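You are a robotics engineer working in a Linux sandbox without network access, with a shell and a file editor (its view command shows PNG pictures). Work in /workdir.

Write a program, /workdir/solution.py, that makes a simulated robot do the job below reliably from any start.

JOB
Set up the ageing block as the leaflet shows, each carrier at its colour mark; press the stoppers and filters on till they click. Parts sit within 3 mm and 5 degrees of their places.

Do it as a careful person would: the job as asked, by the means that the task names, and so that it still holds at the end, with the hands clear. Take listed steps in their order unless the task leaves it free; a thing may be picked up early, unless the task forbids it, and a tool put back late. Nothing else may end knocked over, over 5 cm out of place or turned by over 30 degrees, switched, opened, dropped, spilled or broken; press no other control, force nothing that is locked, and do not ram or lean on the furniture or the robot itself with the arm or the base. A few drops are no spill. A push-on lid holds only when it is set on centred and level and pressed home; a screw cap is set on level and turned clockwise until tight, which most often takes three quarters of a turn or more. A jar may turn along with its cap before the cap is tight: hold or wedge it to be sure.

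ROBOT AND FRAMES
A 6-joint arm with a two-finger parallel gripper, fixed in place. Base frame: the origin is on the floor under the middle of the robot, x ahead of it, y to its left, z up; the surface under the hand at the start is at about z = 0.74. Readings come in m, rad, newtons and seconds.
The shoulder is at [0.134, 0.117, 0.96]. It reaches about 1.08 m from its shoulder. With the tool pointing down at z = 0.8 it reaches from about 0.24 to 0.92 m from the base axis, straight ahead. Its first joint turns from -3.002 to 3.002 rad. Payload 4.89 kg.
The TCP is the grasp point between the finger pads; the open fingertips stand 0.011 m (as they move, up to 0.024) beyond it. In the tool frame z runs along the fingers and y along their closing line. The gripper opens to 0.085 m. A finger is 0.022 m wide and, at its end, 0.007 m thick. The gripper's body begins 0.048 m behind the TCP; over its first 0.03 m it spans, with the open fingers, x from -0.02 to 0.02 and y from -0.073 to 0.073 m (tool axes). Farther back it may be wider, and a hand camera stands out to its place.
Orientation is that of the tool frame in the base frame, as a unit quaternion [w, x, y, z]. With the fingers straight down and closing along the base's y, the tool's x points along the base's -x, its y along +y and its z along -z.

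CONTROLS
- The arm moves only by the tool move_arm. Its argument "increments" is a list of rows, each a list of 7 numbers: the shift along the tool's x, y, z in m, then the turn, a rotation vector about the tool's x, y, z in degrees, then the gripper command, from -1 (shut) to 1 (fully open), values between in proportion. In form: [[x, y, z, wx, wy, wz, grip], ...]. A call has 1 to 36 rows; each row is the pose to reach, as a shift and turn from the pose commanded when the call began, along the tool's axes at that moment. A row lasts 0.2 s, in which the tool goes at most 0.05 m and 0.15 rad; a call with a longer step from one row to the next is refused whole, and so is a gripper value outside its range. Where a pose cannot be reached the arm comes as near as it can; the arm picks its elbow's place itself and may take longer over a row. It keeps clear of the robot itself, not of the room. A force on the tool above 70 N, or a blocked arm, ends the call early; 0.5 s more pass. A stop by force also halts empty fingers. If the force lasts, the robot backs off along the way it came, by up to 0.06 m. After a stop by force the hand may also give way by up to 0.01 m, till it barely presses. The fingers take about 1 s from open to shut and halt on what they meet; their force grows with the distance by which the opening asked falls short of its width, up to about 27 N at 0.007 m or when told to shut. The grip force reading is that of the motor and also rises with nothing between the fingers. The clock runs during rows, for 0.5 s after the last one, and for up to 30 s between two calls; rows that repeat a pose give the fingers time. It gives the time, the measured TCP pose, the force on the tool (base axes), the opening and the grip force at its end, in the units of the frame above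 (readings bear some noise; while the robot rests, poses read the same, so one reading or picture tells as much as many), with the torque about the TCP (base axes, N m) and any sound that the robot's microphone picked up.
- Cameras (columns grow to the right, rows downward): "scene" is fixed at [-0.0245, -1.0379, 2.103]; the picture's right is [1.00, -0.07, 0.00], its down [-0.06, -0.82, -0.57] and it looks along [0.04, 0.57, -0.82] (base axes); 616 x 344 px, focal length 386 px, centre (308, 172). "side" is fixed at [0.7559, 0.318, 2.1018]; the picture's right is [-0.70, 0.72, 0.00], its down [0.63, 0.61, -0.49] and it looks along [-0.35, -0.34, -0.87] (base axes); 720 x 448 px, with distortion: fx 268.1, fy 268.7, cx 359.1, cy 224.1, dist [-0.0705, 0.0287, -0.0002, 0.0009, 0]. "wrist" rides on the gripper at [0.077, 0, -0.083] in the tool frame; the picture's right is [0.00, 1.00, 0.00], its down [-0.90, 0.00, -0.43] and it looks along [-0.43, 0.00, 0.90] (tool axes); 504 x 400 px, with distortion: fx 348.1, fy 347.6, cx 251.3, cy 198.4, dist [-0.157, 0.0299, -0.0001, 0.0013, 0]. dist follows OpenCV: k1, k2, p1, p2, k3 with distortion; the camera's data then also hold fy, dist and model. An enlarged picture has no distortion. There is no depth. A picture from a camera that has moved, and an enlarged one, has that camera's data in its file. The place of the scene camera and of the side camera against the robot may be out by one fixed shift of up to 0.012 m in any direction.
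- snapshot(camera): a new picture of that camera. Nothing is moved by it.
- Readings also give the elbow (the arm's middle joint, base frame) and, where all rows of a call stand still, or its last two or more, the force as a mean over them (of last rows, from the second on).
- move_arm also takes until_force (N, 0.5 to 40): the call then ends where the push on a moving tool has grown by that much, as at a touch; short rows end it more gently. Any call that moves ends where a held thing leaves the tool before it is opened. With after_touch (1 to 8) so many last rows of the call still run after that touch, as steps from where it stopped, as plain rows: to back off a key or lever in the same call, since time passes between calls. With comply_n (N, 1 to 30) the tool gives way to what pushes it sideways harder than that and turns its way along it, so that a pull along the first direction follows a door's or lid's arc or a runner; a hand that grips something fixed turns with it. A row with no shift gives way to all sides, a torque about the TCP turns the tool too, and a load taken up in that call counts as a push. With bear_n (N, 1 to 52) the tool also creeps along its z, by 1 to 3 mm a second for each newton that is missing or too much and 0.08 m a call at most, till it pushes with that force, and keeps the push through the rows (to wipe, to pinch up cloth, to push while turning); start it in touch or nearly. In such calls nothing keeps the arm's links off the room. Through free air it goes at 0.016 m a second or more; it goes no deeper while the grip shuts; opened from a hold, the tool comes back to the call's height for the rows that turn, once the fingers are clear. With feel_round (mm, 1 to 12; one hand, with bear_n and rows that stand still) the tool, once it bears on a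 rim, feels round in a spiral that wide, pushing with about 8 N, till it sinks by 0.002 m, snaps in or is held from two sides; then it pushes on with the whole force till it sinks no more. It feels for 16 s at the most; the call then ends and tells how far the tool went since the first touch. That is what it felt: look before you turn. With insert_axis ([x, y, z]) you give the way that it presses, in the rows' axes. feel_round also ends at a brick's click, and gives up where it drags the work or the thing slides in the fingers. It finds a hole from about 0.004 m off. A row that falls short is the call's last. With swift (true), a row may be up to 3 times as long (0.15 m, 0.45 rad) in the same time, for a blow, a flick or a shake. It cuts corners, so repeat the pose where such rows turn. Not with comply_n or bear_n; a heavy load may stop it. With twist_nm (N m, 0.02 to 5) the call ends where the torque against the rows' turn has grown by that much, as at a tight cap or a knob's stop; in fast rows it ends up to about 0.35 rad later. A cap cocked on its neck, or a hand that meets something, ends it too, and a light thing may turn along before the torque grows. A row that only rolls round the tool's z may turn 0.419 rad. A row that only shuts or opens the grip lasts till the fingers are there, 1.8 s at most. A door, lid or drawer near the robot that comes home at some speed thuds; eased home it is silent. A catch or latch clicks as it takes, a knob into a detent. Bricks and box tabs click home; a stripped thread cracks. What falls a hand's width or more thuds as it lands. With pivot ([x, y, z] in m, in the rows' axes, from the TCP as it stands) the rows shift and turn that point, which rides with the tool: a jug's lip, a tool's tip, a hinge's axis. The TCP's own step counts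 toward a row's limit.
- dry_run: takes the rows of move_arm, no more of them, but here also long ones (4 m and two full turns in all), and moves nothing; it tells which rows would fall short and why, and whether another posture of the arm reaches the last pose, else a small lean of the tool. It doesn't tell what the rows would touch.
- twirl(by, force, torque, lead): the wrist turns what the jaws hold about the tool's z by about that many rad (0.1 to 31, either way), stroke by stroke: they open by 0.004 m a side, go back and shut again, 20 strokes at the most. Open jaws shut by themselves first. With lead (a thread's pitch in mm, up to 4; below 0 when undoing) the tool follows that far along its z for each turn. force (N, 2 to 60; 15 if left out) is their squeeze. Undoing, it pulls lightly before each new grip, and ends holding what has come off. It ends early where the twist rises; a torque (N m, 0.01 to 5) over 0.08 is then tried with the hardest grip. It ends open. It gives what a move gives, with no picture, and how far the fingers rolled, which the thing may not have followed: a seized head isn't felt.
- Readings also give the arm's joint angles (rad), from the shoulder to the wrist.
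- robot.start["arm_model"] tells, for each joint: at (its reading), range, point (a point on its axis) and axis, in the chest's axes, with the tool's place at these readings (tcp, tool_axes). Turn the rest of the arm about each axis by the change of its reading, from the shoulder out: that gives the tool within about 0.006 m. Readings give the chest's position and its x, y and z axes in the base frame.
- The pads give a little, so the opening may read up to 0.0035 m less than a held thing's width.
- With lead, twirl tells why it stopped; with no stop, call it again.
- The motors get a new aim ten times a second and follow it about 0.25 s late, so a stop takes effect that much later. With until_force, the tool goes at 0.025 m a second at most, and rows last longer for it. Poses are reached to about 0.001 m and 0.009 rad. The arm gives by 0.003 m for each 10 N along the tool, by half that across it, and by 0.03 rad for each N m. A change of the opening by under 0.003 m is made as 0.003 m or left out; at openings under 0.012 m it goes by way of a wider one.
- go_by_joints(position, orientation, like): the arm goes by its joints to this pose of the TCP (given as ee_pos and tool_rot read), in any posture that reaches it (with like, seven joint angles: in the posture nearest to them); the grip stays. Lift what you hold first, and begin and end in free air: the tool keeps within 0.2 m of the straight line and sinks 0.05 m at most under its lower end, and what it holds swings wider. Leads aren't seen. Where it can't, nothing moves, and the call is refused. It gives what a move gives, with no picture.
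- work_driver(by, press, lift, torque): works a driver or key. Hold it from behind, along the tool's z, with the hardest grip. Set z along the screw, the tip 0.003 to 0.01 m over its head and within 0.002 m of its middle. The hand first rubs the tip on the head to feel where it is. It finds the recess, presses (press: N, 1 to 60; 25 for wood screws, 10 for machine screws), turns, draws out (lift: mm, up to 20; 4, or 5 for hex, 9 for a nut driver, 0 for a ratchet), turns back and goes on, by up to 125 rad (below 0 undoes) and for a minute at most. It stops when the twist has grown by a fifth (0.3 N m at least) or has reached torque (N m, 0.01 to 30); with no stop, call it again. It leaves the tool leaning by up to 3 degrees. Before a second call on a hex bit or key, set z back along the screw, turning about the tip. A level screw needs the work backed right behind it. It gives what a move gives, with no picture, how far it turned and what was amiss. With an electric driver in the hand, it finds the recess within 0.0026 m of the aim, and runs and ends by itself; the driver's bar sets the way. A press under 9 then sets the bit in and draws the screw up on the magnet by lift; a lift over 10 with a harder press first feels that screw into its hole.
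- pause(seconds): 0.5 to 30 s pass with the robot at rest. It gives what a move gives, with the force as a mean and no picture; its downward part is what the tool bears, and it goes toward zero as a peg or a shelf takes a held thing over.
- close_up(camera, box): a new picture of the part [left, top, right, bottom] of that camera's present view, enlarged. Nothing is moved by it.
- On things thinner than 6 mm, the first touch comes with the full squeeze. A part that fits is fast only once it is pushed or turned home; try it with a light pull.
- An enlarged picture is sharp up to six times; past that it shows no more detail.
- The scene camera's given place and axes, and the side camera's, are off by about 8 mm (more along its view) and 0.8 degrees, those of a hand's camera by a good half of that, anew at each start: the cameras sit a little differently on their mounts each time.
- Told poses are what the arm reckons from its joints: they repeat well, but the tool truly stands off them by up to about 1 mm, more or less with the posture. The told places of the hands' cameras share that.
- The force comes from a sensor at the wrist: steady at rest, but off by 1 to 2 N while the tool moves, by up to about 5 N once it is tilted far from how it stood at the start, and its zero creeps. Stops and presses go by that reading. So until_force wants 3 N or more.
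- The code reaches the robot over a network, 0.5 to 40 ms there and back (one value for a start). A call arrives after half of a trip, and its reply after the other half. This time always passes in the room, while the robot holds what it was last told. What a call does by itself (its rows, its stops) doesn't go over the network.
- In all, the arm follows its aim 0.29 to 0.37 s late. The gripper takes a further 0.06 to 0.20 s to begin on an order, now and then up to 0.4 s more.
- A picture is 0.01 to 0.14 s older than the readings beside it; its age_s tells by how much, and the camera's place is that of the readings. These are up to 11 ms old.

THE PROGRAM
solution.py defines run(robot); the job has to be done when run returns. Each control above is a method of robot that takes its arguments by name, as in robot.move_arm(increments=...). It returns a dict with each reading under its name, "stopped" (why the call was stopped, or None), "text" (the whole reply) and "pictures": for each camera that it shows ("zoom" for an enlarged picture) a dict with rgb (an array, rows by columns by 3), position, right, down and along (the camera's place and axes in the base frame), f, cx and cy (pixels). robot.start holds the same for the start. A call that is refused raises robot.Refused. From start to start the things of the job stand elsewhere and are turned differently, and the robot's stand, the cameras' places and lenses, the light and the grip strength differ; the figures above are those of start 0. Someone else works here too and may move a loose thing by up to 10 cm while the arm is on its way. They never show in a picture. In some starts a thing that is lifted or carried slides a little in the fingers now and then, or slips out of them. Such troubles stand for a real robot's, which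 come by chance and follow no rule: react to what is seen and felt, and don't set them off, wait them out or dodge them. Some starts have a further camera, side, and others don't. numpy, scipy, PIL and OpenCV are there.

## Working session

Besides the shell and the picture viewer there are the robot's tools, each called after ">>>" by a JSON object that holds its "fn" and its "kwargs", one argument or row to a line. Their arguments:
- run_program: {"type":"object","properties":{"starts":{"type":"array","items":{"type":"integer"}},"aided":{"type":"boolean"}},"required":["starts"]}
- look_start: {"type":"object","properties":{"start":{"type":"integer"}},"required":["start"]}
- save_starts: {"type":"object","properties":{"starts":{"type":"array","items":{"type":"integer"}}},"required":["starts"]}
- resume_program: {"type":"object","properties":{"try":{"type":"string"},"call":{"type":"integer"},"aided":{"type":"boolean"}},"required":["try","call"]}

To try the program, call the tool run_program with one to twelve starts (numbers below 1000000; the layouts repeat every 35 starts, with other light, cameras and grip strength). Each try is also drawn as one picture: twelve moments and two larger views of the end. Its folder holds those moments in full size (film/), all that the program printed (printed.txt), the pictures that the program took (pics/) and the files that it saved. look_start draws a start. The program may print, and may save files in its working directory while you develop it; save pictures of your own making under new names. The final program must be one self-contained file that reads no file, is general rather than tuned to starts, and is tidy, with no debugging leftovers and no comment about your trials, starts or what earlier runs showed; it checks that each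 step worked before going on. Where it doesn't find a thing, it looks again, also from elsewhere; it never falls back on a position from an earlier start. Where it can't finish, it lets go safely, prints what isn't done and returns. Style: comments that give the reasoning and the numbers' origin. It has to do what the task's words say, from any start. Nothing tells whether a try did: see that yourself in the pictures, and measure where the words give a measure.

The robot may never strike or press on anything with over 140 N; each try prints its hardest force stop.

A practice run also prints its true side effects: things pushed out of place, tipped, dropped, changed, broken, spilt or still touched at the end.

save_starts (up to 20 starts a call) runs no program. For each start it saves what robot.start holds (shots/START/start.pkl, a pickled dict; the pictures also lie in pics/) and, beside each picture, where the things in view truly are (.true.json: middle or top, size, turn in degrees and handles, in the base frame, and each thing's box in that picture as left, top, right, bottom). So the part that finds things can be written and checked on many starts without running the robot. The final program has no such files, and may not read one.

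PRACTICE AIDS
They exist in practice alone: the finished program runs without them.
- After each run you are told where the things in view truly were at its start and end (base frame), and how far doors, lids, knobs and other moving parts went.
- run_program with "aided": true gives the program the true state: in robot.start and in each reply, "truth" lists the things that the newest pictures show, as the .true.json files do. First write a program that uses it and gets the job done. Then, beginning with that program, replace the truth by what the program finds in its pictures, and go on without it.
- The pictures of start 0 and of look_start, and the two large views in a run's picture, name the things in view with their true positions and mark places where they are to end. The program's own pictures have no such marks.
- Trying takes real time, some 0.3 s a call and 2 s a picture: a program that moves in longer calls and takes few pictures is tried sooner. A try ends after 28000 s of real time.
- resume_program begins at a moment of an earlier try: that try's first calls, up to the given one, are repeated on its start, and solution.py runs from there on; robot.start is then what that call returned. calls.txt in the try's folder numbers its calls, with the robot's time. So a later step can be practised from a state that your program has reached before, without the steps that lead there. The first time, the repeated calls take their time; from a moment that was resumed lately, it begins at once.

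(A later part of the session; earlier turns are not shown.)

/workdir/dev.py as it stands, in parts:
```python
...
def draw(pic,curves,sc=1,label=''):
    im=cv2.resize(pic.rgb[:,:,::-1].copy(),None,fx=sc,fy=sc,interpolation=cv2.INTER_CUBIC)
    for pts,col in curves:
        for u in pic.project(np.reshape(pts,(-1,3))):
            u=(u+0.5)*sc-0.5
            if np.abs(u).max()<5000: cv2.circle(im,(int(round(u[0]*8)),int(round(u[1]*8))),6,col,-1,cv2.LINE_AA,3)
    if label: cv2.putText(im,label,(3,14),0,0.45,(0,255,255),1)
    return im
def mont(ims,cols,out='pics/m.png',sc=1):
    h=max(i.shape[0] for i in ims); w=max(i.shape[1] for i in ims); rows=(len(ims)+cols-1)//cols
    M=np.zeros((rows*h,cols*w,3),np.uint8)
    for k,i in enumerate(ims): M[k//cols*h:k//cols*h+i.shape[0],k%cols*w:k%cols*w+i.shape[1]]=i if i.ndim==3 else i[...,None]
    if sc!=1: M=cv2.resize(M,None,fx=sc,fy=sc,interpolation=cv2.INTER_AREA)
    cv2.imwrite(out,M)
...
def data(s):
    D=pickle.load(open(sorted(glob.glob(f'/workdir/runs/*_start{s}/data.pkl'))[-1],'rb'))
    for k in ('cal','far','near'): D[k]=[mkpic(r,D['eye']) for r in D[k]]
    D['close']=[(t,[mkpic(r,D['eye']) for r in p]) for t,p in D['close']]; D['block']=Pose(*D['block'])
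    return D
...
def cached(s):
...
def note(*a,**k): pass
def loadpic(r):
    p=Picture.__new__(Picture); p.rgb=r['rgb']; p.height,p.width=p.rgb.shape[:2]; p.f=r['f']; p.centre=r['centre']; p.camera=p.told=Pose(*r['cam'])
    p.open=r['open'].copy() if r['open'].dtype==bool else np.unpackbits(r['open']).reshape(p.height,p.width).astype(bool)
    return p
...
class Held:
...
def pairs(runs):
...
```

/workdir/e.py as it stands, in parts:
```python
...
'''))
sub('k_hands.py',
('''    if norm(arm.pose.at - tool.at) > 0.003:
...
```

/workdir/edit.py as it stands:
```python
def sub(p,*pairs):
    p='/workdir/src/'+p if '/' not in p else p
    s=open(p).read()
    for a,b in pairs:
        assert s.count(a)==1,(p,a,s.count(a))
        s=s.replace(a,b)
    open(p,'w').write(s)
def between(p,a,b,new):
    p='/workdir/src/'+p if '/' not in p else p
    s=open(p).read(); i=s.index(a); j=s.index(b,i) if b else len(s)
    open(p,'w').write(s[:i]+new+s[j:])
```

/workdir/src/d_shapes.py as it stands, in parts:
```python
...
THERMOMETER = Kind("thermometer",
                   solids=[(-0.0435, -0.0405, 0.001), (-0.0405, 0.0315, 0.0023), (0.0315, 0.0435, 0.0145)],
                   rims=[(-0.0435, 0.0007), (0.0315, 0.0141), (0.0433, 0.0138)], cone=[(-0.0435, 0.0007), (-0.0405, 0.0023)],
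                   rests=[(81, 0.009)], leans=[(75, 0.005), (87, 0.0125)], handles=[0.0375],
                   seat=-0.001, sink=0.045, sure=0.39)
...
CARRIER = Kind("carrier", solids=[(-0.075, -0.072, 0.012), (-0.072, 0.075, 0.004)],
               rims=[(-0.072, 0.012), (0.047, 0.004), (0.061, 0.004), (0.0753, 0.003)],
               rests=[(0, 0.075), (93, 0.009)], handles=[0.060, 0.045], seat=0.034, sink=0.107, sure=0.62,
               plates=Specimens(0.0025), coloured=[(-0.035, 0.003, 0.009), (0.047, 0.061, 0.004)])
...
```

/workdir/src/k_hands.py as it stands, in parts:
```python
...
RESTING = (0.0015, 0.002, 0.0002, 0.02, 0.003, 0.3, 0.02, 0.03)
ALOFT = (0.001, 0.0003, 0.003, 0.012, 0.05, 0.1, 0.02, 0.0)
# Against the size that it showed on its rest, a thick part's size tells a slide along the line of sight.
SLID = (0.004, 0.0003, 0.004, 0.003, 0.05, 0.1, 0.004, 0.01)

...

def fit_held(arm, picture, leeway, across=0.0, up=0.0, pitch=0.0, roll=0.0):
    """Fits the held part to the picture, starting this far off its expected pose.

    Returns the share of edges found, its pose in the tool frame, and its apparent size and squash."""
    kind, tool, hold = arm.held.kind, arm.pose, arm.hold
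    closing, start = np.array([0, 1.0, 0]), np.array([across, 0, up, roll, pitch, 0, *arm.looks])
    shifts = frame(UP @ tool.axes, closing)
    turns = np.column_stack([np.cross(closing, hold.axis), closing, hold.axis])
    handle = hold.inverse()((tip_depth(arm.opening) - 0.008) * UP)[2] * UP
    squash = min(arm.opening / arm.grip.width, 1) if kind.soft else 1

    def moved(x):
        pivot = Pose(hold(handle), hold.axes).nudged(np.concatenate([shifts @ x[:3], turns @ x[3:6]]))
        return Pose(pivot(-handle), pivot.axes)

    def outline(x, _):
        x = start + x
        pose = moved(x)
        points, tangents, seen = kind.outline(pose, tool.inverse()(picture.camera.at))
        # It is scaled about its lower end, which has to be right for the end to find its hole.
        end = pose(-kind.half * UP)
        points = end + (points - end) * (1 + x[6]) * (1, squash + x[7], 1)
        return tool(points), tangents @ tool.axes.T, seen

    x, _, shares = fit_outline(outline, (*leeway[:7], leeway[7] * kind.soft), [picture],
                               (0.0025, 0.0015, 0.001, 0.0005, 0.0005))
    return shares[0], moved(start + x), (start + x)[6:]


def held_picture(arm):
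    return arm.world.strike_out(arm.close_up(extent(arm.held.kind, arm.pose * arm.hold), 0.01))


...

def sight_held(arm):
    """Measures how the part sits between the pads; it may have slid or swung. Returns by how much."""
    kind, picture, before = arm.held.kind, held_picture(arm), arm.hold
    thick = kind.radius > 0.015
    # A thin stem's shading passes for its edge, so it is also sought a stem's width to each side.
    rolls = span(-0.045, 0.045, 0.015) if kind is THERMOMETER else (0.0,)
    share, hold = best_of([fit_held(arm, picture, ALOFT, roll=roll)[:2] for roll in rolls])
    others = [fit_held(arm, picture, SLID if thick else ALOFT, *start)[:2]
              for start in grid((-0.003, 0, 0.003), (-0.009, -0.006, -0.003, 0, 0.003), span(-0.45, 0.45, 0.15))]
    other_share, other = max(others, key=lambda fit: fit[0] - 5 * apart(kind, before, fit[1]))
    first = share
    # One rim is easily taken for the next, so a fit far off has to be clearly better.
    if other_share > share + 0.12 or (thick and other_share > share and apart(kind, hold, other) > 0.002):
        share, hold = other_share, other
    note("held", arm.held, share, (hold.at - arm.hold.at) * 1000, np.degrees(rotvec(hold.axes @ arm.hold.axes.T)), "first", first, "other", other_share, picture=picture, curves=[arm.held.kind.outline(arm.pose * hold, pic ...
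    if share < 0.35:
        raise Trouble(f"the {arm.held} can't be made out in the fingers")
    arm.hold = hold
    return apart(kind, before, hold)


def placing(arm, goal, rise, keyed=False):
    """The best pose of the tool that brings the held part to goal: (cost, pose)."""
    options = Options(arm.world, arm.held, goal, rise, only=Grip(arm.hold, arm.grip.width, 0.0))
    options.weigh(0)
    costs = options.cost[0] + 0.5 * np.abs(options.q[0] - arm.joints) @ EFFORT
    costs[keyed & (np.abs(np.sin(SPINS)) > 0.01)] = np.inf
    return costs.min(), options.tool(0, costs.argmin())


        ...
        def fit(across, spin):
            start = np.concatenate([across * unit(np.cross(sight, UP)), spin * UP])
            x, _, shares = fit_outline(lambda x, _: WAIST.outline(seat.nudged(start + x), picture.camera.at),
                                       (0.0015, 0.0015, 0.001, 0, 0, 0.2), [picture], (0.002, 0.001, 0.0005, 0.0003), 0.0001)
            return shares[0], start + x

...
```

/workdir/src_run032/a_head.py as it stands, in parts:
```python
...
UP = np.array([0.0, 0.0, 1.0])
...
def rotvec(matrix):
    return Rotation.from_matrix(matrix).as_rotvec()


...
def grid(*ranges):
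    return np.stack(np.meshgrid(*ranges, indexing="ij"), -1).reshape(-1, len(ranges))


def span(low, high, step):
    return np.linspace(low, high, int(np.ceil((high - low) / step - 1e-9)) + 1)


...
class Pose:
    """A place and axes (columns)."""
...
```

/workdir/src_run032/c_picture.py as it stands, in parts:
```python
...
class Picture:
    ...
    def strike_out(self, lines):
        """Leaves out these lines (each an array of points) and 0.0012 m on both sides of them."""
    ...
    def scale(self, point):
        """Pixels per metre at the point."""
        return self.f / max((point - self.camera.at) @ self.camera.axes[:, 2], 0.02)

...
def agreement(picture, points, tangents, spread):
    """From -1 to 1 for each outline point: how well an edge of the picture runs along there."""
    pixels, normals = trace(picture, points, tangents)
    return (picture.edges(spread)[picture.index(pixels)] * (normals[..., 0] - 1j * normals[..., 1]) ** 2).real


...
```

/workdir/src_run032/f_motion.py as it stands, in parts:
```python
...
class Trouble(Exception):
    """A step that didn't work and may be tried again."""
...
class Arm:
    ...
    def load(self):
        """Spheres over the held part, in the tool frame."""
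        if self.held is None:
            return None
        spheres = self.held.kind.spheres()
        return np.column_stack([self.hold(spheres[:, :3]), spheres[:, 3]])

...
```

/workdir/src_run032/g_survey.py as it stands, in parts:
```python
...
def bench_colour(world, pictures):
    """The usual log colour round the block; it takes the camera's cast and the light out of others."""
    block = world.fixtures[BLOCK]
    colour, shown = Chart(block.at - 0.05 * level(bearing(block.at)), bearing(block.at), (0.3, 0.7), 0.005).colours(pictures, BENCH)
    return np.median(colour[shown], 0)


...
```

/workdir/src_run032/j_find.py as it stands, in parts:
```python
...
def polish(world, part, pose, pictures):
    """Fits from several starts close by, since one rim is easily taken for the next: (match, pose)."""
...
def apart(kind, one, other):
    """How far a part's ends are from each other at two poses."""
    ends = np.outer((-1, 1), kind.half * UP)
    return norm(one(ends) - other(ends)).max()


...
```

View /workdir/pics/m.png

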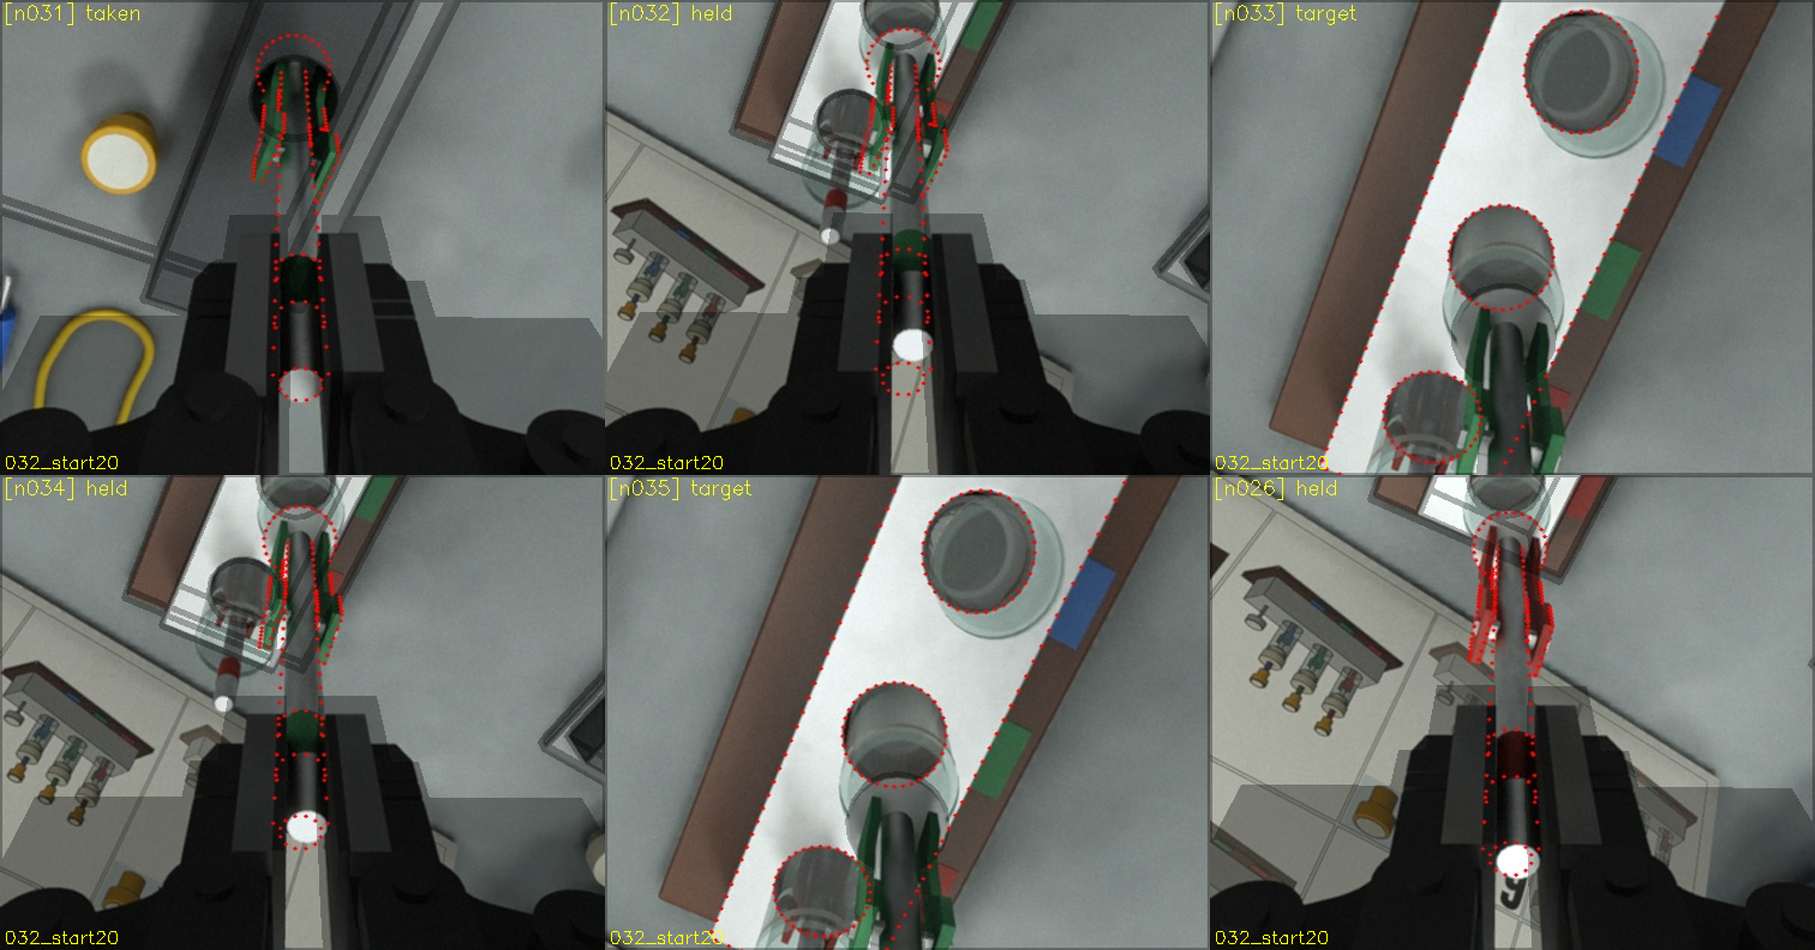

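```bash
cd /workdir; python3 - <<'E'
from edit import *
sub('k_hands.py',
("def fit_held(arm, picture, leeway, across=0.0, up=0.0, pitch=0.0, roll=0.0):","def fit_held(arm, picture, leeway, start=(0.0,) * 6):"),
("np.array([across, 0, up, roll, pitch, 0, *arm.looks])","np.array([*start, *arm.looks])"))
between('k_hands.py',"def sight_held(arm):","def placing(",'''def held_starts(across=(0,), up=(0,), roll=(0,), pitch=(0,), spin=(0,)):
    return grid(across, (0.0,), up, roll, pitch, spin)


# A thin stem's shading passes for its edge, and one strip for the other, so these parts' fits
# start from several poses. Any part may also have slid and swung far.
NEAR_STARTS = {THERMOMETER: held_starts(up=(-0.003, 0, 0.003), roll=span(-0.045, 0.045, 0.015)),
               CARRIER: held_starts(up=span(-0.012, 0, 0.003), spin=(-0.15, 0, 0.15))}
FAR_STARTS = held_starts((-0.003, 0, 0.003), span(-0.009, 0.003, 0.003), pitch=span(-0.45, 0.45, 0.15))


def sight_held(arm):
    """Measures how the part sits between the pads; it may have slid or swung. Returns by how much."""
    kind, picture, before = arm.held.kind, held_picture(arm), arm.hold
    thick = kind.radius > 0.015

    def best_fit(leeway, starts):
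        return max((fit_held(arm, picture, leeway, start)[:2] for start in starts),
                   key=lambda fit: fit[0] - 5 * apart(kind, before, fit[1]))

    share, hold = best_fit(ALOFT, NEAR_STARTS.get(kind, held_starts()))
    other_share, other = best_fit(SLID if thick else ALOFT, FAR_STARTS)
    first = share
    # One rim is easily taken for the next, so a fit far off has to be clearly better.
    if other_share > share + 0.12 or (thick and other_share > share and apart(kind, hold, other) > 0.002):
        share, hold = other_share, other
    note("held", arm.held, share, (hold.at - arm.hold.at) * 1000, np.degrees(rotvec(hold.axes @ arm.hold.axes.T)), "first", first, "other", other_share, picture=picture, curves=[arm.held.kind.outline(arm.pose * hold, picture.camera.at)], keep=arm)
    if share < 0.35:
        raise Trouble(f"the {arm.held} can't be made out in the fingers")
    arm.hold = hold
    return apart(kind, before, hold)


''')
E
sed -n '/^def sight_held/,/^def placing/p' src/k_hands.py | tail -8
cat > t_held.py <<'E'
from dev import *
import dev
kinds=sys.argv[2].split(',')
for i,(d,a,b) in enumerate([p for p in pairs([25,32]) if p[1]['kind'] in kinds]):
    if i%2!=int(sys.argv[1]): continue
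    arm=Held(a); pic=loadpic(a); arm.looks=(0,0); k=arm.held.kind
    s0,hold,looks=fit_held(arm,pic,RESTING)
    arm2=Held(b); pic=loadpic(b); arm2.hold=hold; arm2.looks=looks
    dev.held_picture=lambda arm:pic
    log=[]; dev.note=lambda *a,**k: log.append(a)
    t=time.time(); sight_held(arm2); hold2=arm2.hold
    print(d,b['n'],k.name,'share %.2f first %.2f other %.2f'%(s0,log[0][6],log[0][8]),log[0][3].round(1),log[0][4].round(1),'end vs run',((hold2(-k.half*UP)-Pose(*b['hold'])(-k.half*UP))*1000).round(1),'%.1fs'%(time.time()-t))
E
export OMP_NUM_THREADS=1 OPENBLAS_NUM_THREADS=1; (python3 t_held.py 0 carrier,thermometer > o0 & python3 t_held.py 1 carrier,thermometer > o1; wait); cat o0 o1 | sort -k3,3 -k1,1
```

```text
    note("held", arm.held, share, (hold.at - arm.hold.at) * 1000, np.degrees(rotvec(hold.axes @ arm.hold.axes.T)), "first", first, "other", other_share, picture=picture, curves=[arm.held.kind.outline(arm.pose * hold, picture.camera.at)], keep=arm)
    if share < 0.35:
        raise Trouble(f"the {arm.held} can't be made out in the fingers")
    arm.hold = hold
    return apart(kind, before, hold)


def placing(arm, goal, rise, keyed=False):
025_start13 23 carrier share 0.65 first 0.88 other 0.88 [-0.8  0.1 -1.1] [-0.2 -0.3  0.2] end vs run [-1.1  0.3 -1.1] 1.8s
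025_start13 29 carrier share 0.65 first 0.86 other 0.87 [-0.9 -0.2 -0.9] [ 0.  -0.3 -0.1] end vs run [-1.2 -0.2 -0.9] 1.8s
025_start13 35 carrier share 0.60 first 0.91 other 0.91 [-0.8  0.1 -1.1] [-0.3 -0.2 -0.5] end vs run [-1.   0.4 -1.1] 1.7s
025_start14 27 carrier share 0.71 first 0.85 other 0.86 [ 0.1 -0.5  0.3] [0.2 0.2 0. ] end vs run [ 0.4 -0.8  0.3] 1.7s
025_start14 33 carrier share 0.69 first 0.82 other 0.82 [ 0.  -0.3  0.1] [ 0.1  0.1 -6.3] end vs run [ 0.3 -0.5  0.1] 1.7s
025_start14 39 carrier share 0.64 first 0.86 other 0.86 [-0.5 -0.3  1. ] [ 0.1  0.1 -0.2] end vs run [-0.3 -0.5  1. ] 1.8s
025_start15 25 carrier share 0.67 first 0.86 other 0.89 [-0.1 -0.1 -0.3] [ 0.2 -0.  -0.1] end vs run [-0.1 -0.5 -0.3] 1.9s
025_start15 31 carrier share 0.69 first 0.90 other 0.90 [ 0.  -0.3  0.1] [ 0.2 -0.1 -0.4] end vs run [ 0.1 -0.5  0.1] 1.8s
025_start15 37 carrier share 0.70 first 0.91 other 0.91 [-0.   0.   0.1] [-0.  -0.1 -0.3] end vs run [-0.   0.   0.1] 1.8s
025_start16 26 carrier share 0.69 first 0.79 other 0.76 [-0.6 -0.6 -1.1] [ 0.5 -0.4  0. ] end vs run [-1.1 -1.3 -1.1] 1.8s
025_start16 32 carrier share 0.67 first 0.66 other 0.67 [-1.1 -0.7  0.4] [ 0.6 -0.6  0.3] end vs run [-1.8 -1.4  0.4] 1.8s
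025_start16 41 carrier share 0.64 first 0.77 other 0.78 [-0.6 -0.9 -0.9] [ 0.6 -0.2 -0.8] end vs run [-0.9 -1.7 -0.9] 1.8s
025_start17 23 carrier share 0.70 first 0.91 other 0.91 [ 0.  -0.2 -0.4] [-0.   0.3  0.2] end vs run [ 0.4 -0.2 -0.5] 1.8s
025_start17 29 carrier share 0.77 first 0.86 other 0.86 [ 0.1 -0.5 -0.2] [ 0.2  0.3 -0.3] end vs run [ 0.5 -0.8 -0.3] 1.8s
025_start17 35 carrier share 0.70 first 0.89 other 0.88 [-0.3 -0.8  1. ] [0.4 0.1 0.3] end vs run [-0.2 -1.3  1. ] 1.8s
025_start22 25 carrier share 0.71 first 0.92 other 0.92 [ 0.3 -0.2  0.2] [-0.1  0.2  0.7] end vs run [ 0.7 -0.1  0.2] 1.8s
025_start22 31 carrier share 0.75 first 0.82 other 0.83 [-0.1  0.2  0.9] [-0.2  0.3  0.6] end vs run [0.4 0.5 0.8] 1.8s
025_start22 37 carrier share 0.71 first 0.94 other 0.93 [-0.2  0.4 -0.6] [-0.1  0.3  0.1] end vs run [ 0.2  0.5 -0.6] 1.7s
032_start14 27 carrier share 0.71 first 0.90 other 0.90 [-0.1 -0.4 -0.3] [0.2 0.2 0.1] end vs run [ 0.2 -0.7 -0.3] 1.8s
032_start14 33 carrier share 0.68 first 0.87 other 0.86 [-0.2 -0.4  1.6] [0.2 0.2 0.5] end vs run [ 0.  -0.7  1.6] 1.8s
032_start14 39 carrier share 0.67 first 0.86 other 0.86 [-0.3 -0.3  1.4] [0.2 0.2 0. ] end vs run [-0.  -0.6  1.4] 1.8s
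032_start20 26 carrier share 0.67 first 0.61 other 0.64 [-0.1  0.8 -0.8] [-0.7 -0.3 -6.9] end vs run [-0.3  1.7 -0.8] 1.8s
032_start20 32 carrier share 0.65 first 0.55 other 0.55 [0.9 0.7 0.9] [-0.7  0.8 -3.4] end vs run [2.1 1.6 0.8] 1.7s
032_start20 40 carrier share 0.58 first 0.77 other 0.79 [-0.5 -1.2  1.7] [ 1.  -0.2  1.2] end vs run [-0.8 -2.5  1.7] 1.7s
032_start23 25 carrier share 0.62 first 0.81 other 0.81 [ 0.3 -0.5  0. ] [0.4 0.3 0. ] end vs run [ 0.7 -1.1  0. ] 1.8s
032_start23 31 carrier share 0.60 first 0.76 other 0.79 [-0.   0.1 -0.2] [0.1 0.2 0.2] end vs run [ 0.3 -0.  -0.2] 1.7s
032_start23 37 carrier share 0.61 first 0.75 other 0.73 [ 0.3 -0.5  0. ] [ 0.3  0.3 -0.8] end vs run [ 0.7 -0.9  0. ] 1.8s
032_start24 25 carrier share 0.70 first 0.87 other 0.86 [-0.2 -0.2 -0.5] [ 0.  -0.1 -1.6] end vs run [-0.3 -0.2 -0.5] 1.7s
032_start24 31 carrier share 0.71 first 0.83 other 0.81 [-0.  -0.3 -0.1] [ 0.1  0.1 -1.9] end vs run [ 0.1 -0.5 -0.1] 1.6s
032_start24 37 carrier share 0.72 first 0.92 other 0.92 [-0.4 -0.6  1.2] [ 0.3 -0.2 -0.9] end vs run [-0.6 -0.9  1.2] 1.7s
032_start26 23 carrier share 0.72 first 0.94 other 0.93 [-0.3 -0.8  1.1] [0.4 0.1 0.4] end vs run [ 0.1 -1.4  1.1] 1.7s
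032_start26 29 carrier share 0.78 first 0.90 other 0.90 [ 0.1 -0.1 -0.2] [ 0.1  0.3 -0. ] end vs run [ 0.6 -0.2 -0.3] 1.7s
032_start26 35 carrier share 0.71 first 0.92 other 0.92 [-0.4  0.   0.9] [-0.1  0.2 -0.5] end vs run [-0.   0.1  0.9] 1.8s
032_start27 23 carrier share 0.71 first 0.84 other 0.83 [ 0.  -0.1 -0.4] [ 0.   0.3 -0.6] end vs run [ 0.5 -0.2 -0.5] 1.7s
032_start27 29 carrier share 0.72 first 0.82 other 0.82 [ 0.2 -0.3 -0.3] [ 0.2  0.4 -0.3] end vs run [ 0.7 -0.6 -0.4] 1.7s
032_start27 35 carrier share 0.60 first 0.80 other 0.82 [-0.5 -0.3  0.6] [0.1 0.2 0.3] end vs run [-0.2 -0.4  0.6] 1.7s
032_start34 28 carrier share 0.62 first 0.81 other 0.81 [-0.6  0.   3.3] [ 0.2 -0.5 -0.7] end vs run [-1.2 -0.2  3.3] 1.7s
032_start34 34 carrier share 0.61 first 0.83 other 0.82 [-0.   0.1 -0.1] [0.1 0.  0.3] end vs run [ 0.   0.  -0.1] 1.7s
032_start34 40 carrier share 0.67 first 0.82 other 0.82 [-0.1  0.3 -0.3] [ 0.   0.1 -0.3] end vs run [ 0.1  0.3 -0.3] 1.7s
025_start13 3 thermometer share 0.55 first 0.80 other 0.80 [ 2.3 -1.  -0. ] [-0.4  1.7 -1.3] end vs run [ 2.  -1.2 -1.3] 1.6s
025_start14 3 thermometer share 0.68 first 0.78 other 0.78 [ 0.4  1.  -1.4] [-0.   1.7  1.5] end vs run [ 1.4  1.7 -2.3] 1.6s
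025_start15 5 thermometer share 0.93 first 0.94 other 0.89 [-0.5 -0.7 -0.6] [ 0.2  0.1 -0.3] end vs run [-0.1 -0.6 -0.3] 1.5s
025_start16 3 thermometer share 0.77 first 0.61 other 0.47 [ 0.1 -1.2 -0.1] [ 0.9  0.2 -1.5] end vs run [ 0.5 -2.2 -0.1] 1.6s
025_start17 3 thermometer share 0.86 first 0.91 other 0.89 [0.4 0.4 0.2] [0.1 0.3 0.4] end vs run [1.  0.4 0.6] 1.6s
025_start22 5 thermometer share 0.88 first 0.77 other 0.77 [0.2 0.9 0.3] [-0.9 -0.1  0.4] end vs run [0.4 1.5 0.5] 1.5s
032_start14 3 thermometer share 0.64 first 0.87 other 0.85 [-0.   0.4 -1.8] [0.5 1.3 0.6] end vs run [ 0.9  0.7 -2.5] 1.6s
032_start20 3 thermometer share 0.65 first 0.85 other 0.87 [-0.7 -0.3 -1. ] [ 0.4  0.4 -0.4] end vs run [ 0.4 -0.9 -1. ] 1.5s
032_start23 5 thermometer share 0.90 first 0.62 other 0.60 [ 0.1 -0.9  1.7] [ 1.1 -0.6 -0.3] end vs run [ 0.4 -0.6  2.5] 1.5s
032_start24 5 thermometer share 0.91 first 0.81 other 0.81 [-1.3 -0.8 -0.9] [ 1.1 -1.2  0.6] end vs run [-2.1 -1.2 -0.5] 1.5s
032_start26 3 thermometer share 0.84 first 0.89 other 0.83 [-0.2  0.8  0.2] [-0.4 -0.2  0.1] end vs run [-0.3  0.9  0.3] 1.5s
032_start27 3 thermometer share 0.69 first 0.61 other 0.60 [-1.5 -0.7 -0.6] [ 0.4 -0.1 -0.5] end vs run [-1.  -0.3 -0.4] 1.6s
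032_start34 5 thermometer share 0.93 first 0.93 other 0.93 [-1.3 -0.2 -1.3] [ 0.  -0.2  0.1] end vs run [-1.3  0.2 -1.1] 1.5s
```

```bash
cd /workdir; cat > t_one.py <<'E'
from dev import *
L=lambda n: pickle.load(open(f'runs/032_start20/n{n:03d}.pkl','rb'))
ims=[]
for na,nb in ((31,32),(25,26)):
    a,b=L(na),L(nb)
    arm=Held(a); pic=loadpic(a); arm.looks=(0,0); k=arm.held.kind
    s0,hold,looks=fit_held(arm,pic,RESTING)
    arm2=Held(b); pic=loadpic(b); arm2.hold=hold; arm2.looks=looks
    res=[]
    for st in held_starts((-.002,0,.002),span(-.012,.003,.003),(-.02,0,.02),span(-.09,.09,.03),(-.3,-.15,0,.15)):
        s,h,l=fit_held(arm2,pic,ALOFT,st); res.append((s,st,h,l))
    res.sort(key=lambda r:-r[0])
    for s,st,h,l in res[:6]: print('%.2f'%s,st,((h.at-hold.at)*1000).round(1),np.degrees(rotvec(h.axes@hold.axes.T)).round(1),l)
    pose=arm2.pose*res[0][2]; pts,_,seen=k.outline(pose,pic.camera.at)
    p2=loadpic(b); p2.rgb=p2.rgb.copy(); p2.rgb[~p2.open]//=2
    ims.append(draw(p2,[(pts[seen],(0,0,255))],2.5)[:900,400:900])
mont(ims,2)
E
python3 t_one.py
```

```text
0.59 [ 0.002  0.    -0.006  0.02   0.03   0.15 ] [-0.9  0.8  5.2] [-0.8  1.3 -6.6] [0.0043 0.    ]
0.59 [ 0.     0.    -0.009  0.    -0.03   0.   ] [-0.   0.8  8.7] [-0.7  0.   4.2] [0.0033 0.    ]
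0.59 [0.   0.   0.   0.02 0.03 0.15] [0.8 0.7 0.7] [-0.8  0.9 -6.4] [-0.0073  0.    ]
0.58 [0.    0.    0.003 0.    0.06  0.15 ] [ 4.3  0.1 -4. ] [ -0.6   4.3 -11.9] [0.0116 0.    ]
0.58 [0.   0.   0.   0.   0.03 0.15] [0.8 0.7 0.6] [-0.8  0.9 -6. ] [-0.0081  0.    ]
0.58 [-0.002  0.    -0.006  0.     0.    -0.15 ] [1.4 0.7 5.7] [-0.7 -0.5  5.3] [0.0029 0.    ]
0.65 [0.002 0.    0.003 0.02  0.03  0.   ] [-0.4  0.8 -3.5] [-0.9  1.7 -6.7] [0.0042 0.    ]
0.64 [0.002 0.    0.003 0.    0.06  0.   ] [-0.5  0.8 -3.8] [-0.7  1.6 -6.5] [0.0029 0.    ]
0.64 [ 0.     0.     0.003  0.    -0.03   0.   ] [ 0.1  0.8 -1.9] [-0.6 -0.5 -6.3] [0.0027 0.    ]
0.64 [0.    0.    0.003 0.    0.    0.   ] [ 0.2  0.8 -2.3] [-0.7 -0.1 -6.7] [0.0009 0.    ]
0.63 [-0.002  0.     0.003  0.     0.     0.15 ] [ 1.2  0.8 -3.5] [-0.6 -0.9 -8.4] [0.0049 0.    ]
0.63 [0.   0.   0.   0.   0.03 0.  ] [-0.2  0.8 -0.9] [-0.7 -0.2 -6.8] [0.0066 0.    ]
```

View /workdir/pics/m.png

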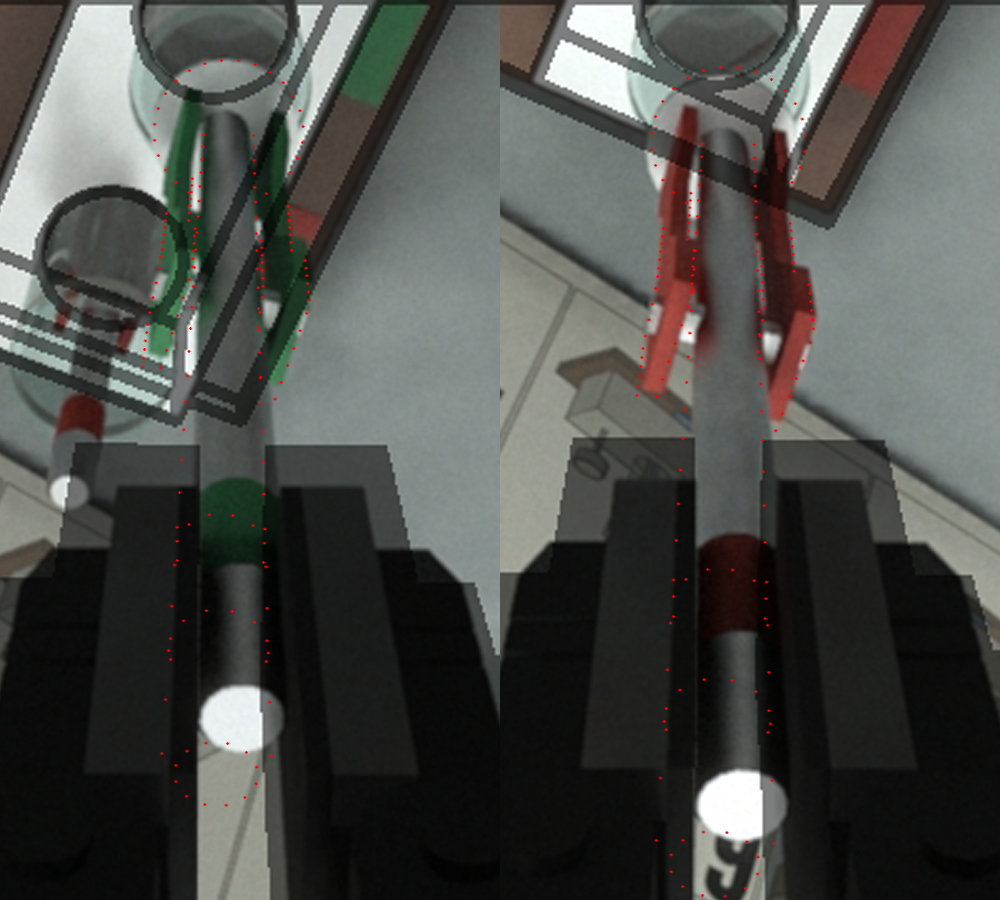

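```bash
cd /workdir; cat > t_lat.py <<'E'
from dev import *
import collections
R=collections.defaultdict(list)
for d,a,b in pairs([25,32]):
    if a['kind'] not in('filter','stopper','tube'): continue
    h=Pose(*b['hold'])
    arm=Held(a); pic=loadpic(a); arm.looks=(0,0); k=arm.held.kind
    s0,hold,looks=fit_held(arm,pic,RESTING)
    R[d].append((k.name,hold(k.handles[0]*UP)[1]*1000,arm.hold(k.handles[0]*UP)[1]*1000))
for d,v in R.items(): print(d,' '.join('%s %.1f'%(n[0],y) for n,y,_ in v),' mean %.2f'%np.mean([y for _,y,_ in v]))
E
python3 t_lat.py; ls runs/032_start20/pics | head -50 | tr '\n' ' '
```

```text
025_start13 t 0.5 t 0.1 t 0.2 s 0.1 s 0.4 s 0.4 f 0.8 f 0.9 f 0.8  mean 0.47
025_start14 t -0.9 t -0.6 t 0.7 s -0.7 s -0.5 f -0.1 f -0.8  mean -0.44
025_start15 t -1.1 t -1.0 t -1.4 s -1.0 s -1.0 s -1.1 f -1.3 f -1.3 f -1.1  mean -1.14
025_start16 t -0.1 t 0.4 t -1.2 s 0.1 s 0.5 s 0.4 f 0.6 f 1.0 f 1.1  mean 0.32
025_start17 t -1.1 t -1.1 t -0.3 s -0.8 s -0.4 s -1.2 f 0.2 f -0.9 f -0.2  mean -0.64
025_start22 t 1.1 t 1.1 t 1.2 s 0.8 s 1.0 s 0.6 f 0.1 f 1.1 f -0.6  mean 0.70
032_start14 t -0.8 t -0.9 t 0.6 s -0.6 s -0.8 s 0.6 f -0.6 f -0.2 f -0.7  mean -0.36
032_start20 t -0.0 t 0.2 t 0.1 s -0.1 s 0.2 s 0.1 f -0.3 f -0.3 f -0.2  mean -0.03
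032_start23 t -1.7 t -2.0 t -1.9 s -2.0 s -1.5 s -2.0 f -1.9 f -1.9 f -2.1  mean -1.88
032_start24 t -0.0 t 0.2 t 0.2 s -0.3 s 0.3 s 0.1 f 1.1 f 0.8 f 1.4  mean 0.42
032_start26 t -0.1 t -0.6 t -0.1 s -0.4 s -0.8 s 0.9 f -0.7 f -0.5 f -0.4  mean -0.31
032_start27 t 0.3 t 0.1 t 0.2 s -0.1 s 0.5 s 0.1 f -0.9 f -0.4 f -0.5  mean -0.08
032_start34 t -1.8 t -1.6 t -0.8 s -1.6 s -1.1 s -1.5 f -0.7 f -0.2 f 0.7  mean -0.96
000_scene.json 000_scene.png 000_side.json 000_side.png 000_wrist.json 000_wrist.png 002_wrist.json 002_wrist.png 004_wrist.json 004_wrist.png 007_wrist.json 007_wrist.png 009_wrist.json 009_wrist.png 012_wrist.json 012_wrist.png 014_wrist.json 014_wrist.png 016_wrist.json 016_wrist.png 019_wrist.json 019_wrist.png 021_wrist.json 021_wrist.png 023_wrist.json 023_wrist.png 026_wrist.json 026_wrist.png 028_wrist.json 028_wrist.png 030_wrist.json 030_wrist.png 033_wrist.json 033_wrist.png 035_wrist.json 035_wrist.png 037_wrist.json 037_wrist.png 039_wrist.json 039_wrist.png 042_wrist.json 042_wrist.png 044_wrist.json 044_wrist.png 047_zoom.json 047_zoom.png 049_zoom.json 049_zoom.png 051_zoom.json 051_zoom.png 
```

```bash
cd /workdir; cat > t_held2.py <<'E'
from dev import *
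import dev
import collections
V={'old':((0.001, 0.0003, 0.003, 0.003, 0.05, 0.1, 0.02, 0.0)),'roll':(0.001, 0.0003, 0.003, 0.012, 0.05, 0.1, 0.02, 0.0),'y1':(0.001, 0.001, 0.003, 0.003, 0.05, 0.1, 0.02, 0.0),'y1roll':(0.001, 0.001, 0.003, 0.01, 0.05, 0.1, 0.02, 0.0),'y2roll':(0.001, 0.002, 0.003, 0.01, 0.05, 0.1, 0.02, 0.0)}
R=collections.defaultdict(list)
for i,(d,a,b) in enumerate(pairs([25,32])):
    arm=Held(a); pic=loadpic(a); arm.looks=(0,0); k=arm.held.kind
    s0,hold,looks=fit_held(arm,pic,RESTING)
    arm2=Held(b); pic=loadpic(b); arm2.hold=hold; arm2.looks=looks
    row=[]
    for n,l in V.items():
        fits=[fit_held(arm2,pic,l,(0,y,0,0,0,0)) for y in ((0,) if n in('old','roll') else (-.0015,0,.0015))]
        s,h,_=max(fits,key=lambda f:f[0]); s1=fits[len(fits)//2][0]
        row.append((s1,s,(h(k.handles[0]*UP)-hold(k.handles[0]*UP))[1]*1000,(h(-k.half*UP)-hold(-k.half*UP))[1]*1000))
    R[k.name].append(row)
    if row[3][1]-row[0][1]>.08: print(d,b['n'],k.name,np.round(row,2)[[0,3]].ravel())
for k,v in R.items():
    v=np.array(v); print(k,len(v),'single',v[:,:,0].mean(0).round(3),'multi',v[:,:,1].mean(0).round(3),'rms y',np.sqrt((v[:,3,2:]**2).mean(0)).round(2))
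E
python3 t_held2.py
```

```text
025_start13 75 filter [0.7  0.7  0.01 0.01 0.7  0.78 0.11 0.06]
025_start14 3 thermometer [0.66 0.66 0.43 0.71 0.87 0.87 1.3  1.66]
025_start14 22 tube [ 0.49  0.49 -0.05 -0.07  0.74  0.74 -1.68 -1.84]
025_start14 72 filter [ 0.37  0.37 -0.05 -0.05  0.42  0.46 -1.06 -1.06]
025_start16 3 thermometer [ 0.39  0.39 -0.32 -0.41  0.45  0.75 -1.77 -2.12]
025_start16 21 tube [ 0.42  0.42 -0.05 -0.1   0.64  0.67  2.14  2.52]
025_start16 32 carrier [ 0.76  0.76 -0.51 -1.04  0.85  0.89 -1.16 -0.91]
025_start22 5 thermometer [0.81 0.81 1.01 1.42 0.89 0.89 1.4  1.67]
032_start14 22 tube [ 0.37  0.37 -0.05 -0.08  0.54  0.54 -1.18 -1.33]
032_start14 59 stopper [ 0.57  0.57 -0.07 -0.07  0.86  0.86 -1.3  -1.36]
032_start20 26 carrier [0.72 0.72 0.65 1.33 0.82 0.82 1.51 0.95]
032_start20 32 carrier [0.49 0.49 0.24 0.59 0.61 0.61 0.97 1.26]
032_start23 5 thermometer [ 0.69  0.69 -0.69 -0.96  0.82  0.84 -1.54 -1.68]
032_start24 5 thermometer [ 0.82  0.82 -0.61 -0.91  0.93  0.93 -1.11 -1.37]
032_start26 55 stopper [ 0.5   0.5  -0.07 -0.07  0.95  0.95 -1.62 -1.63]
032_start27 3 thermometer [ 0.52  0.52 -0.42 -0.61  0.78  0.78 -1.51 -1.38]
032_start34 84 filter [ 0.55  0.55 -0.19 -0.19  0.87  0.87 -1.89 -1.91]
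thermometer 13 single [0.761 0.755 0.831 0.837 0.833] multi [0.761 0.755 0.863 0.864 0.86 ] rms y [1.14 1.28]
tube 39 single [0.697 0.706 0.714 0.715 0.716] multi [0.697 0.706 0.721 0.72  0.718] rms y [0.62 0.7 ]
carrier 39 single [0.83  0.827 0.837 0.845 0.848] multi [0.83  0.827 0.843 0.853 0.853] rms y [0.54 0.71]
stopper 38 single [0.848 0.848 0.866 0.867 0.865] multi [0.848 0.848 0.872 0.873 0.87 ] rms y [0.47 0.48]
filter 38 single [0.809 0.807 0.813 0.814 0.814] multi [0.809 0.807 0.823 0.822 0.822] rms y [0.55 0.55]
```

```bash
cd /workdir; python3 - <<'E'
from edit import *
sub('k_hands.py',
("ALOFT = (0.001, 0.0003, 0.003, 0.012, 0.05, 0.1, 0.02, 0.0)","ALOFT = (0.001, 0.001, 0.003, 0.01, 0.05, 0.1, 0.02, 0.0)"),
("SLID = (0.004, 0.0003, 0.004, 0.003, 0.05, 0.1, 0.004, 0.01)","SLID = (0.004, 0.001, 0.004, 0.01, 0.05, 0.1, 0.004, 0.01)"))
between('k_hands.py',"def held_starts(","    first = share",'''def sight_held(arm):
    """Measures how the part sits between the pads; it may have slid or swung. Returns by how much."""
    kind, picture, before = arm.held.kind, held_picture(arm), arm.hold
    thick, thin = kind.radius > 0.015, kind in (THERMOMETER, CARRIER)

    def best_fit(leeway, across, closing, up, pitch):
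        fits = [fit_held(arm, picture, leeway, start)[:2] for start in grid(across, closing, up, [0], pitch, [0])]
        return max(fits, key=lambda fit: fit[0] - 5 * apart(kind, before, fit[1]))

    # Both fingers together shift by up to 0.002 m along their closing line as the part comes free.
    share, hold = best_fit(ALOFT, [0], [-0.0015, 0, 0.0015], span(-0.009, 0.003, 0.003) if thin else [0], [0])
    other_share, other = best_fit(SLID if thick else ALOFT, [-0.003, 0, 0.003], [hold.at[1] - before.at[1]],
                                  span(-0.009, 0.003, 0.003), span(-0.45, 0.45, 0.15))
''')
E
export OMP_NUM_THREADS=1 OPENBLAS_NUM_THREADS=1; (python3 t_held.py 0 carrier,thermometer,tube,stopper,filter > o0 & python3 t_held.py 1 carrier,thermometer,tube,stopper,filter > o1; wait); cat o0 o1 | sort -k3,3 -k1,1 | python3 -c "
import sys,re,numpy as np
n=0
for l in sys.stdin:
    v=[float(x) for x in re.findall(r'-?\d+\.\d*',l)]; n+=1
    if v[1]<.6 or v[2]>v[1]+.06 or abs(v[3])>1.5 or abs(v[5])>1.5 or max(map(abs,v[6:9]))>3: print(l.rstrip())
print(n)"
```

```text
025_start14 27 carrier share 0.71 first 0.87 other 0.89 [-0.7 -0.4  3.1] [0.2 0.1 0.1] end vs run [-0.5 -0.7  3.1] 1.7s
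025_start14 33 carrier share 0.69 first 0.82 other 0.82 [ 0.1 -0.3 -0.1] [ 0.   0.1 -6.3] end vs run [ 0.3 -0.4 -0.1] 1.6s
025_start16 26 carrier share 0.69 first 0.78 other 0.80 [-0.8 -0.9 -1.6] [ 0.  -0.2 -1.9] end vs run [-1.  -0.9 -1.6] 1.7s
025_start16 32 carrier share 0.67 first 0.90 other 0.89 [-0.4 -1.  -3. ] [-0.1  0.  -0.3] end vs run [-0.3 -0.9 -3. ] 1.7s
025_start16 41 carrier share 0.64 first 0.87 other 0.88 [-0.4 -1.  -2.6] [ 0.1 -0.1 -0.7] end vs run [-0.5 -1.2 -2.6] 1.7s
032_start20 26 carrier share 0.67 first 0.82 other 0.84 [-0.2  1.3 -0.4] [ 0.2 -0.2 -8. ] end vs run [-0.4  1.  -0.4] 1.7s
032_start20 32 carrier share 0.65 first 0.74 other 0.74 [0.3 1.4 7.1] [ 0.2  0.1 -6.3] end vs run [0.6 1.1 7.1] 1.7s
032_start24 37 carrier share 0.72 first 0.91 other 0.89 [ 0.3 -0.5 -1.6] [ 0.1 -0.  -1.4] end vs run [ 0.4 -0.7 -1.6] 1.8s
032_start34 28 carrier share 0.62 first 0.81 other 0.81 [-0.2  0.1  1.9] [ 0.3 -0.4 -0.6] end vs run [-0.7 -0.3  1.9] 1.7s
032_start34 34 carrier share 0.61 first 0.85 other 0.84 [ 0.3  0.1 -1.6] [ 0.2  0.1 -0.2] end vs run [ 0.5 -0.1 -1.6] 1.7s
025_start13 75 filter share 0.80 first 0.78 other 0.82 [0.4 0.1 2.1] [ 0.1  0.4 -0.1] end vs run [0.5 0.1 2.1] 1.2s
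025_start14 72 filter share 0.82 first 0.46 other 0.81 [ 0.3 -0.   3.5] [-0.   2.4  0.1] end vs run [ 0.9 -0.   3.5] 1.2s
032_start20 75 filter share 0.81 first 0.84 other 0.90 [-0.2  0.2 -0.7] [-0.   0.4  0. ] end vs run [-0.1  0.2 -0.7] 1.2s
032_start34 73 filter share 0.87 first 0.87 other 0.87 [-1.4 -1.  -2.3] [-0.2  0.9  0.4] end vs run [-1.2 -0.9 -2.4] 1.2s
025_start15 43 stopper share 0.96 first 0.87 other 0.88 [0.5 0.1 3. ] [-0.  0.  0.] end vs run [0.6 0.1 3. ] 1.3s
025_start13 3 thermometer share 0.55 first 0.81 other 0.81 [ 2.6 -1.3 -0.1] [-0.2  1.8 -0.5] end vs run [ 2.2 -1.  -1.4] 1.5s
032_start14 3 thermometer share 0.64 first 0.86 other 0.89 [-0.   0.6 -1.7] [-0.   1.3 -0.1] end vs run [ 0.9  0.8 -2.3] 1.5s
032_start27 3 thermometer share 0.69 first 0.81 other 0.81 [-1.8 -1.4 -1.5] [0.  0.7 0.1] end vs run [-1.1 -0.5 -1.8] 1.5s
032_start34 5 thermometer share 0.93 first 0.93 other 0.92 [-1.2 -0.3 -1.7] [-0.2 -0.2  0.1] end vs run [-1.2  0.2 -1.5] 1.5s
025_start14 22 tube share 0.66 first 0.74 other 0.75 [-1.2 -1.8  2.1] [ 0.   0.8 -0.1] end vs run [-0.7 -1.9  1.6] 1.2s
032_start14 22 tube share 0.62 first 0.54 other 0.73 [-0.  -1.2  3.9] [-0.2 -0.6  0. ] end vs run [-0.6 -1.   4.1] 1.2s
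032_start34 10 tube share 0.57 first 0.68 other 0.74 [-3.6  0.8  4.7] [-0.   2.3  0.1] end vs run [-1.4  0.9  4.6] 1.3s
032_start34 20 tube share 0.60 first 0.30 other 0.57 [ 0.1 -0.8 17.5] [ 0.2  3.2 -0.7] end vs run [ 3.2 -1.  17.4] 1.2s
167
```

```bash
cd /workdir; cat > t_th2.py <<'E'
from dev import *
ims=[]
for s in (34,8,30,15,33,19):
    D=data(s); w,_=cached(s); pics=D['far']+D['near']; w.bench_colour=bench_colour(w,pics)
    P=[p for t,p in D['close'] if t['name']=='dial thermometer'][0]; part=[p for p in w.parts if p.kind is THERMOMETER][0]
    for p in P: w.strike_out(p)
    sc,pose=polish(w,part,part.pose,P)
    for p in P:
        pts,tan,seen=THERMOMETER.outline(pose,p.camera.at)
        ag=agreement(p,pts,tan,round(max(0.0004 * p.scale(pose.at), 0.7), 1))
        ims.append(draw(p,[(pts[seen&(ag>.4)],(0,255,0)),(pts[seen&(ag<=.4)],(0,0,255))],1,f'{s} {sc:.2f} {ag[seen].mean():.2f}'))
mont(ims,4)
E
python3 t_th2.py; grep -h "inspect thermometer" runs/025*/log.txt runs/032*/log.txt | awk '{printf "%.2f ", $4}'
```

```text
0.48 0.45 0.64 0.65 0.46 0.54 0.54 0.53 0.56 0.56 0.55 0.54 0.26 0.53 0.53 0.56 0.55 0.47 0.46 0.53 0.65 0.64 0.32 0.32 0.32 0.15 0.19 0.45 0.50 0.48 0.65 0.65 0.53 0.55 0.50 0.51 0.50 0.50 0.53 0.52 0.46 0.47 0.43 0.43 0.47 0.44 
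```

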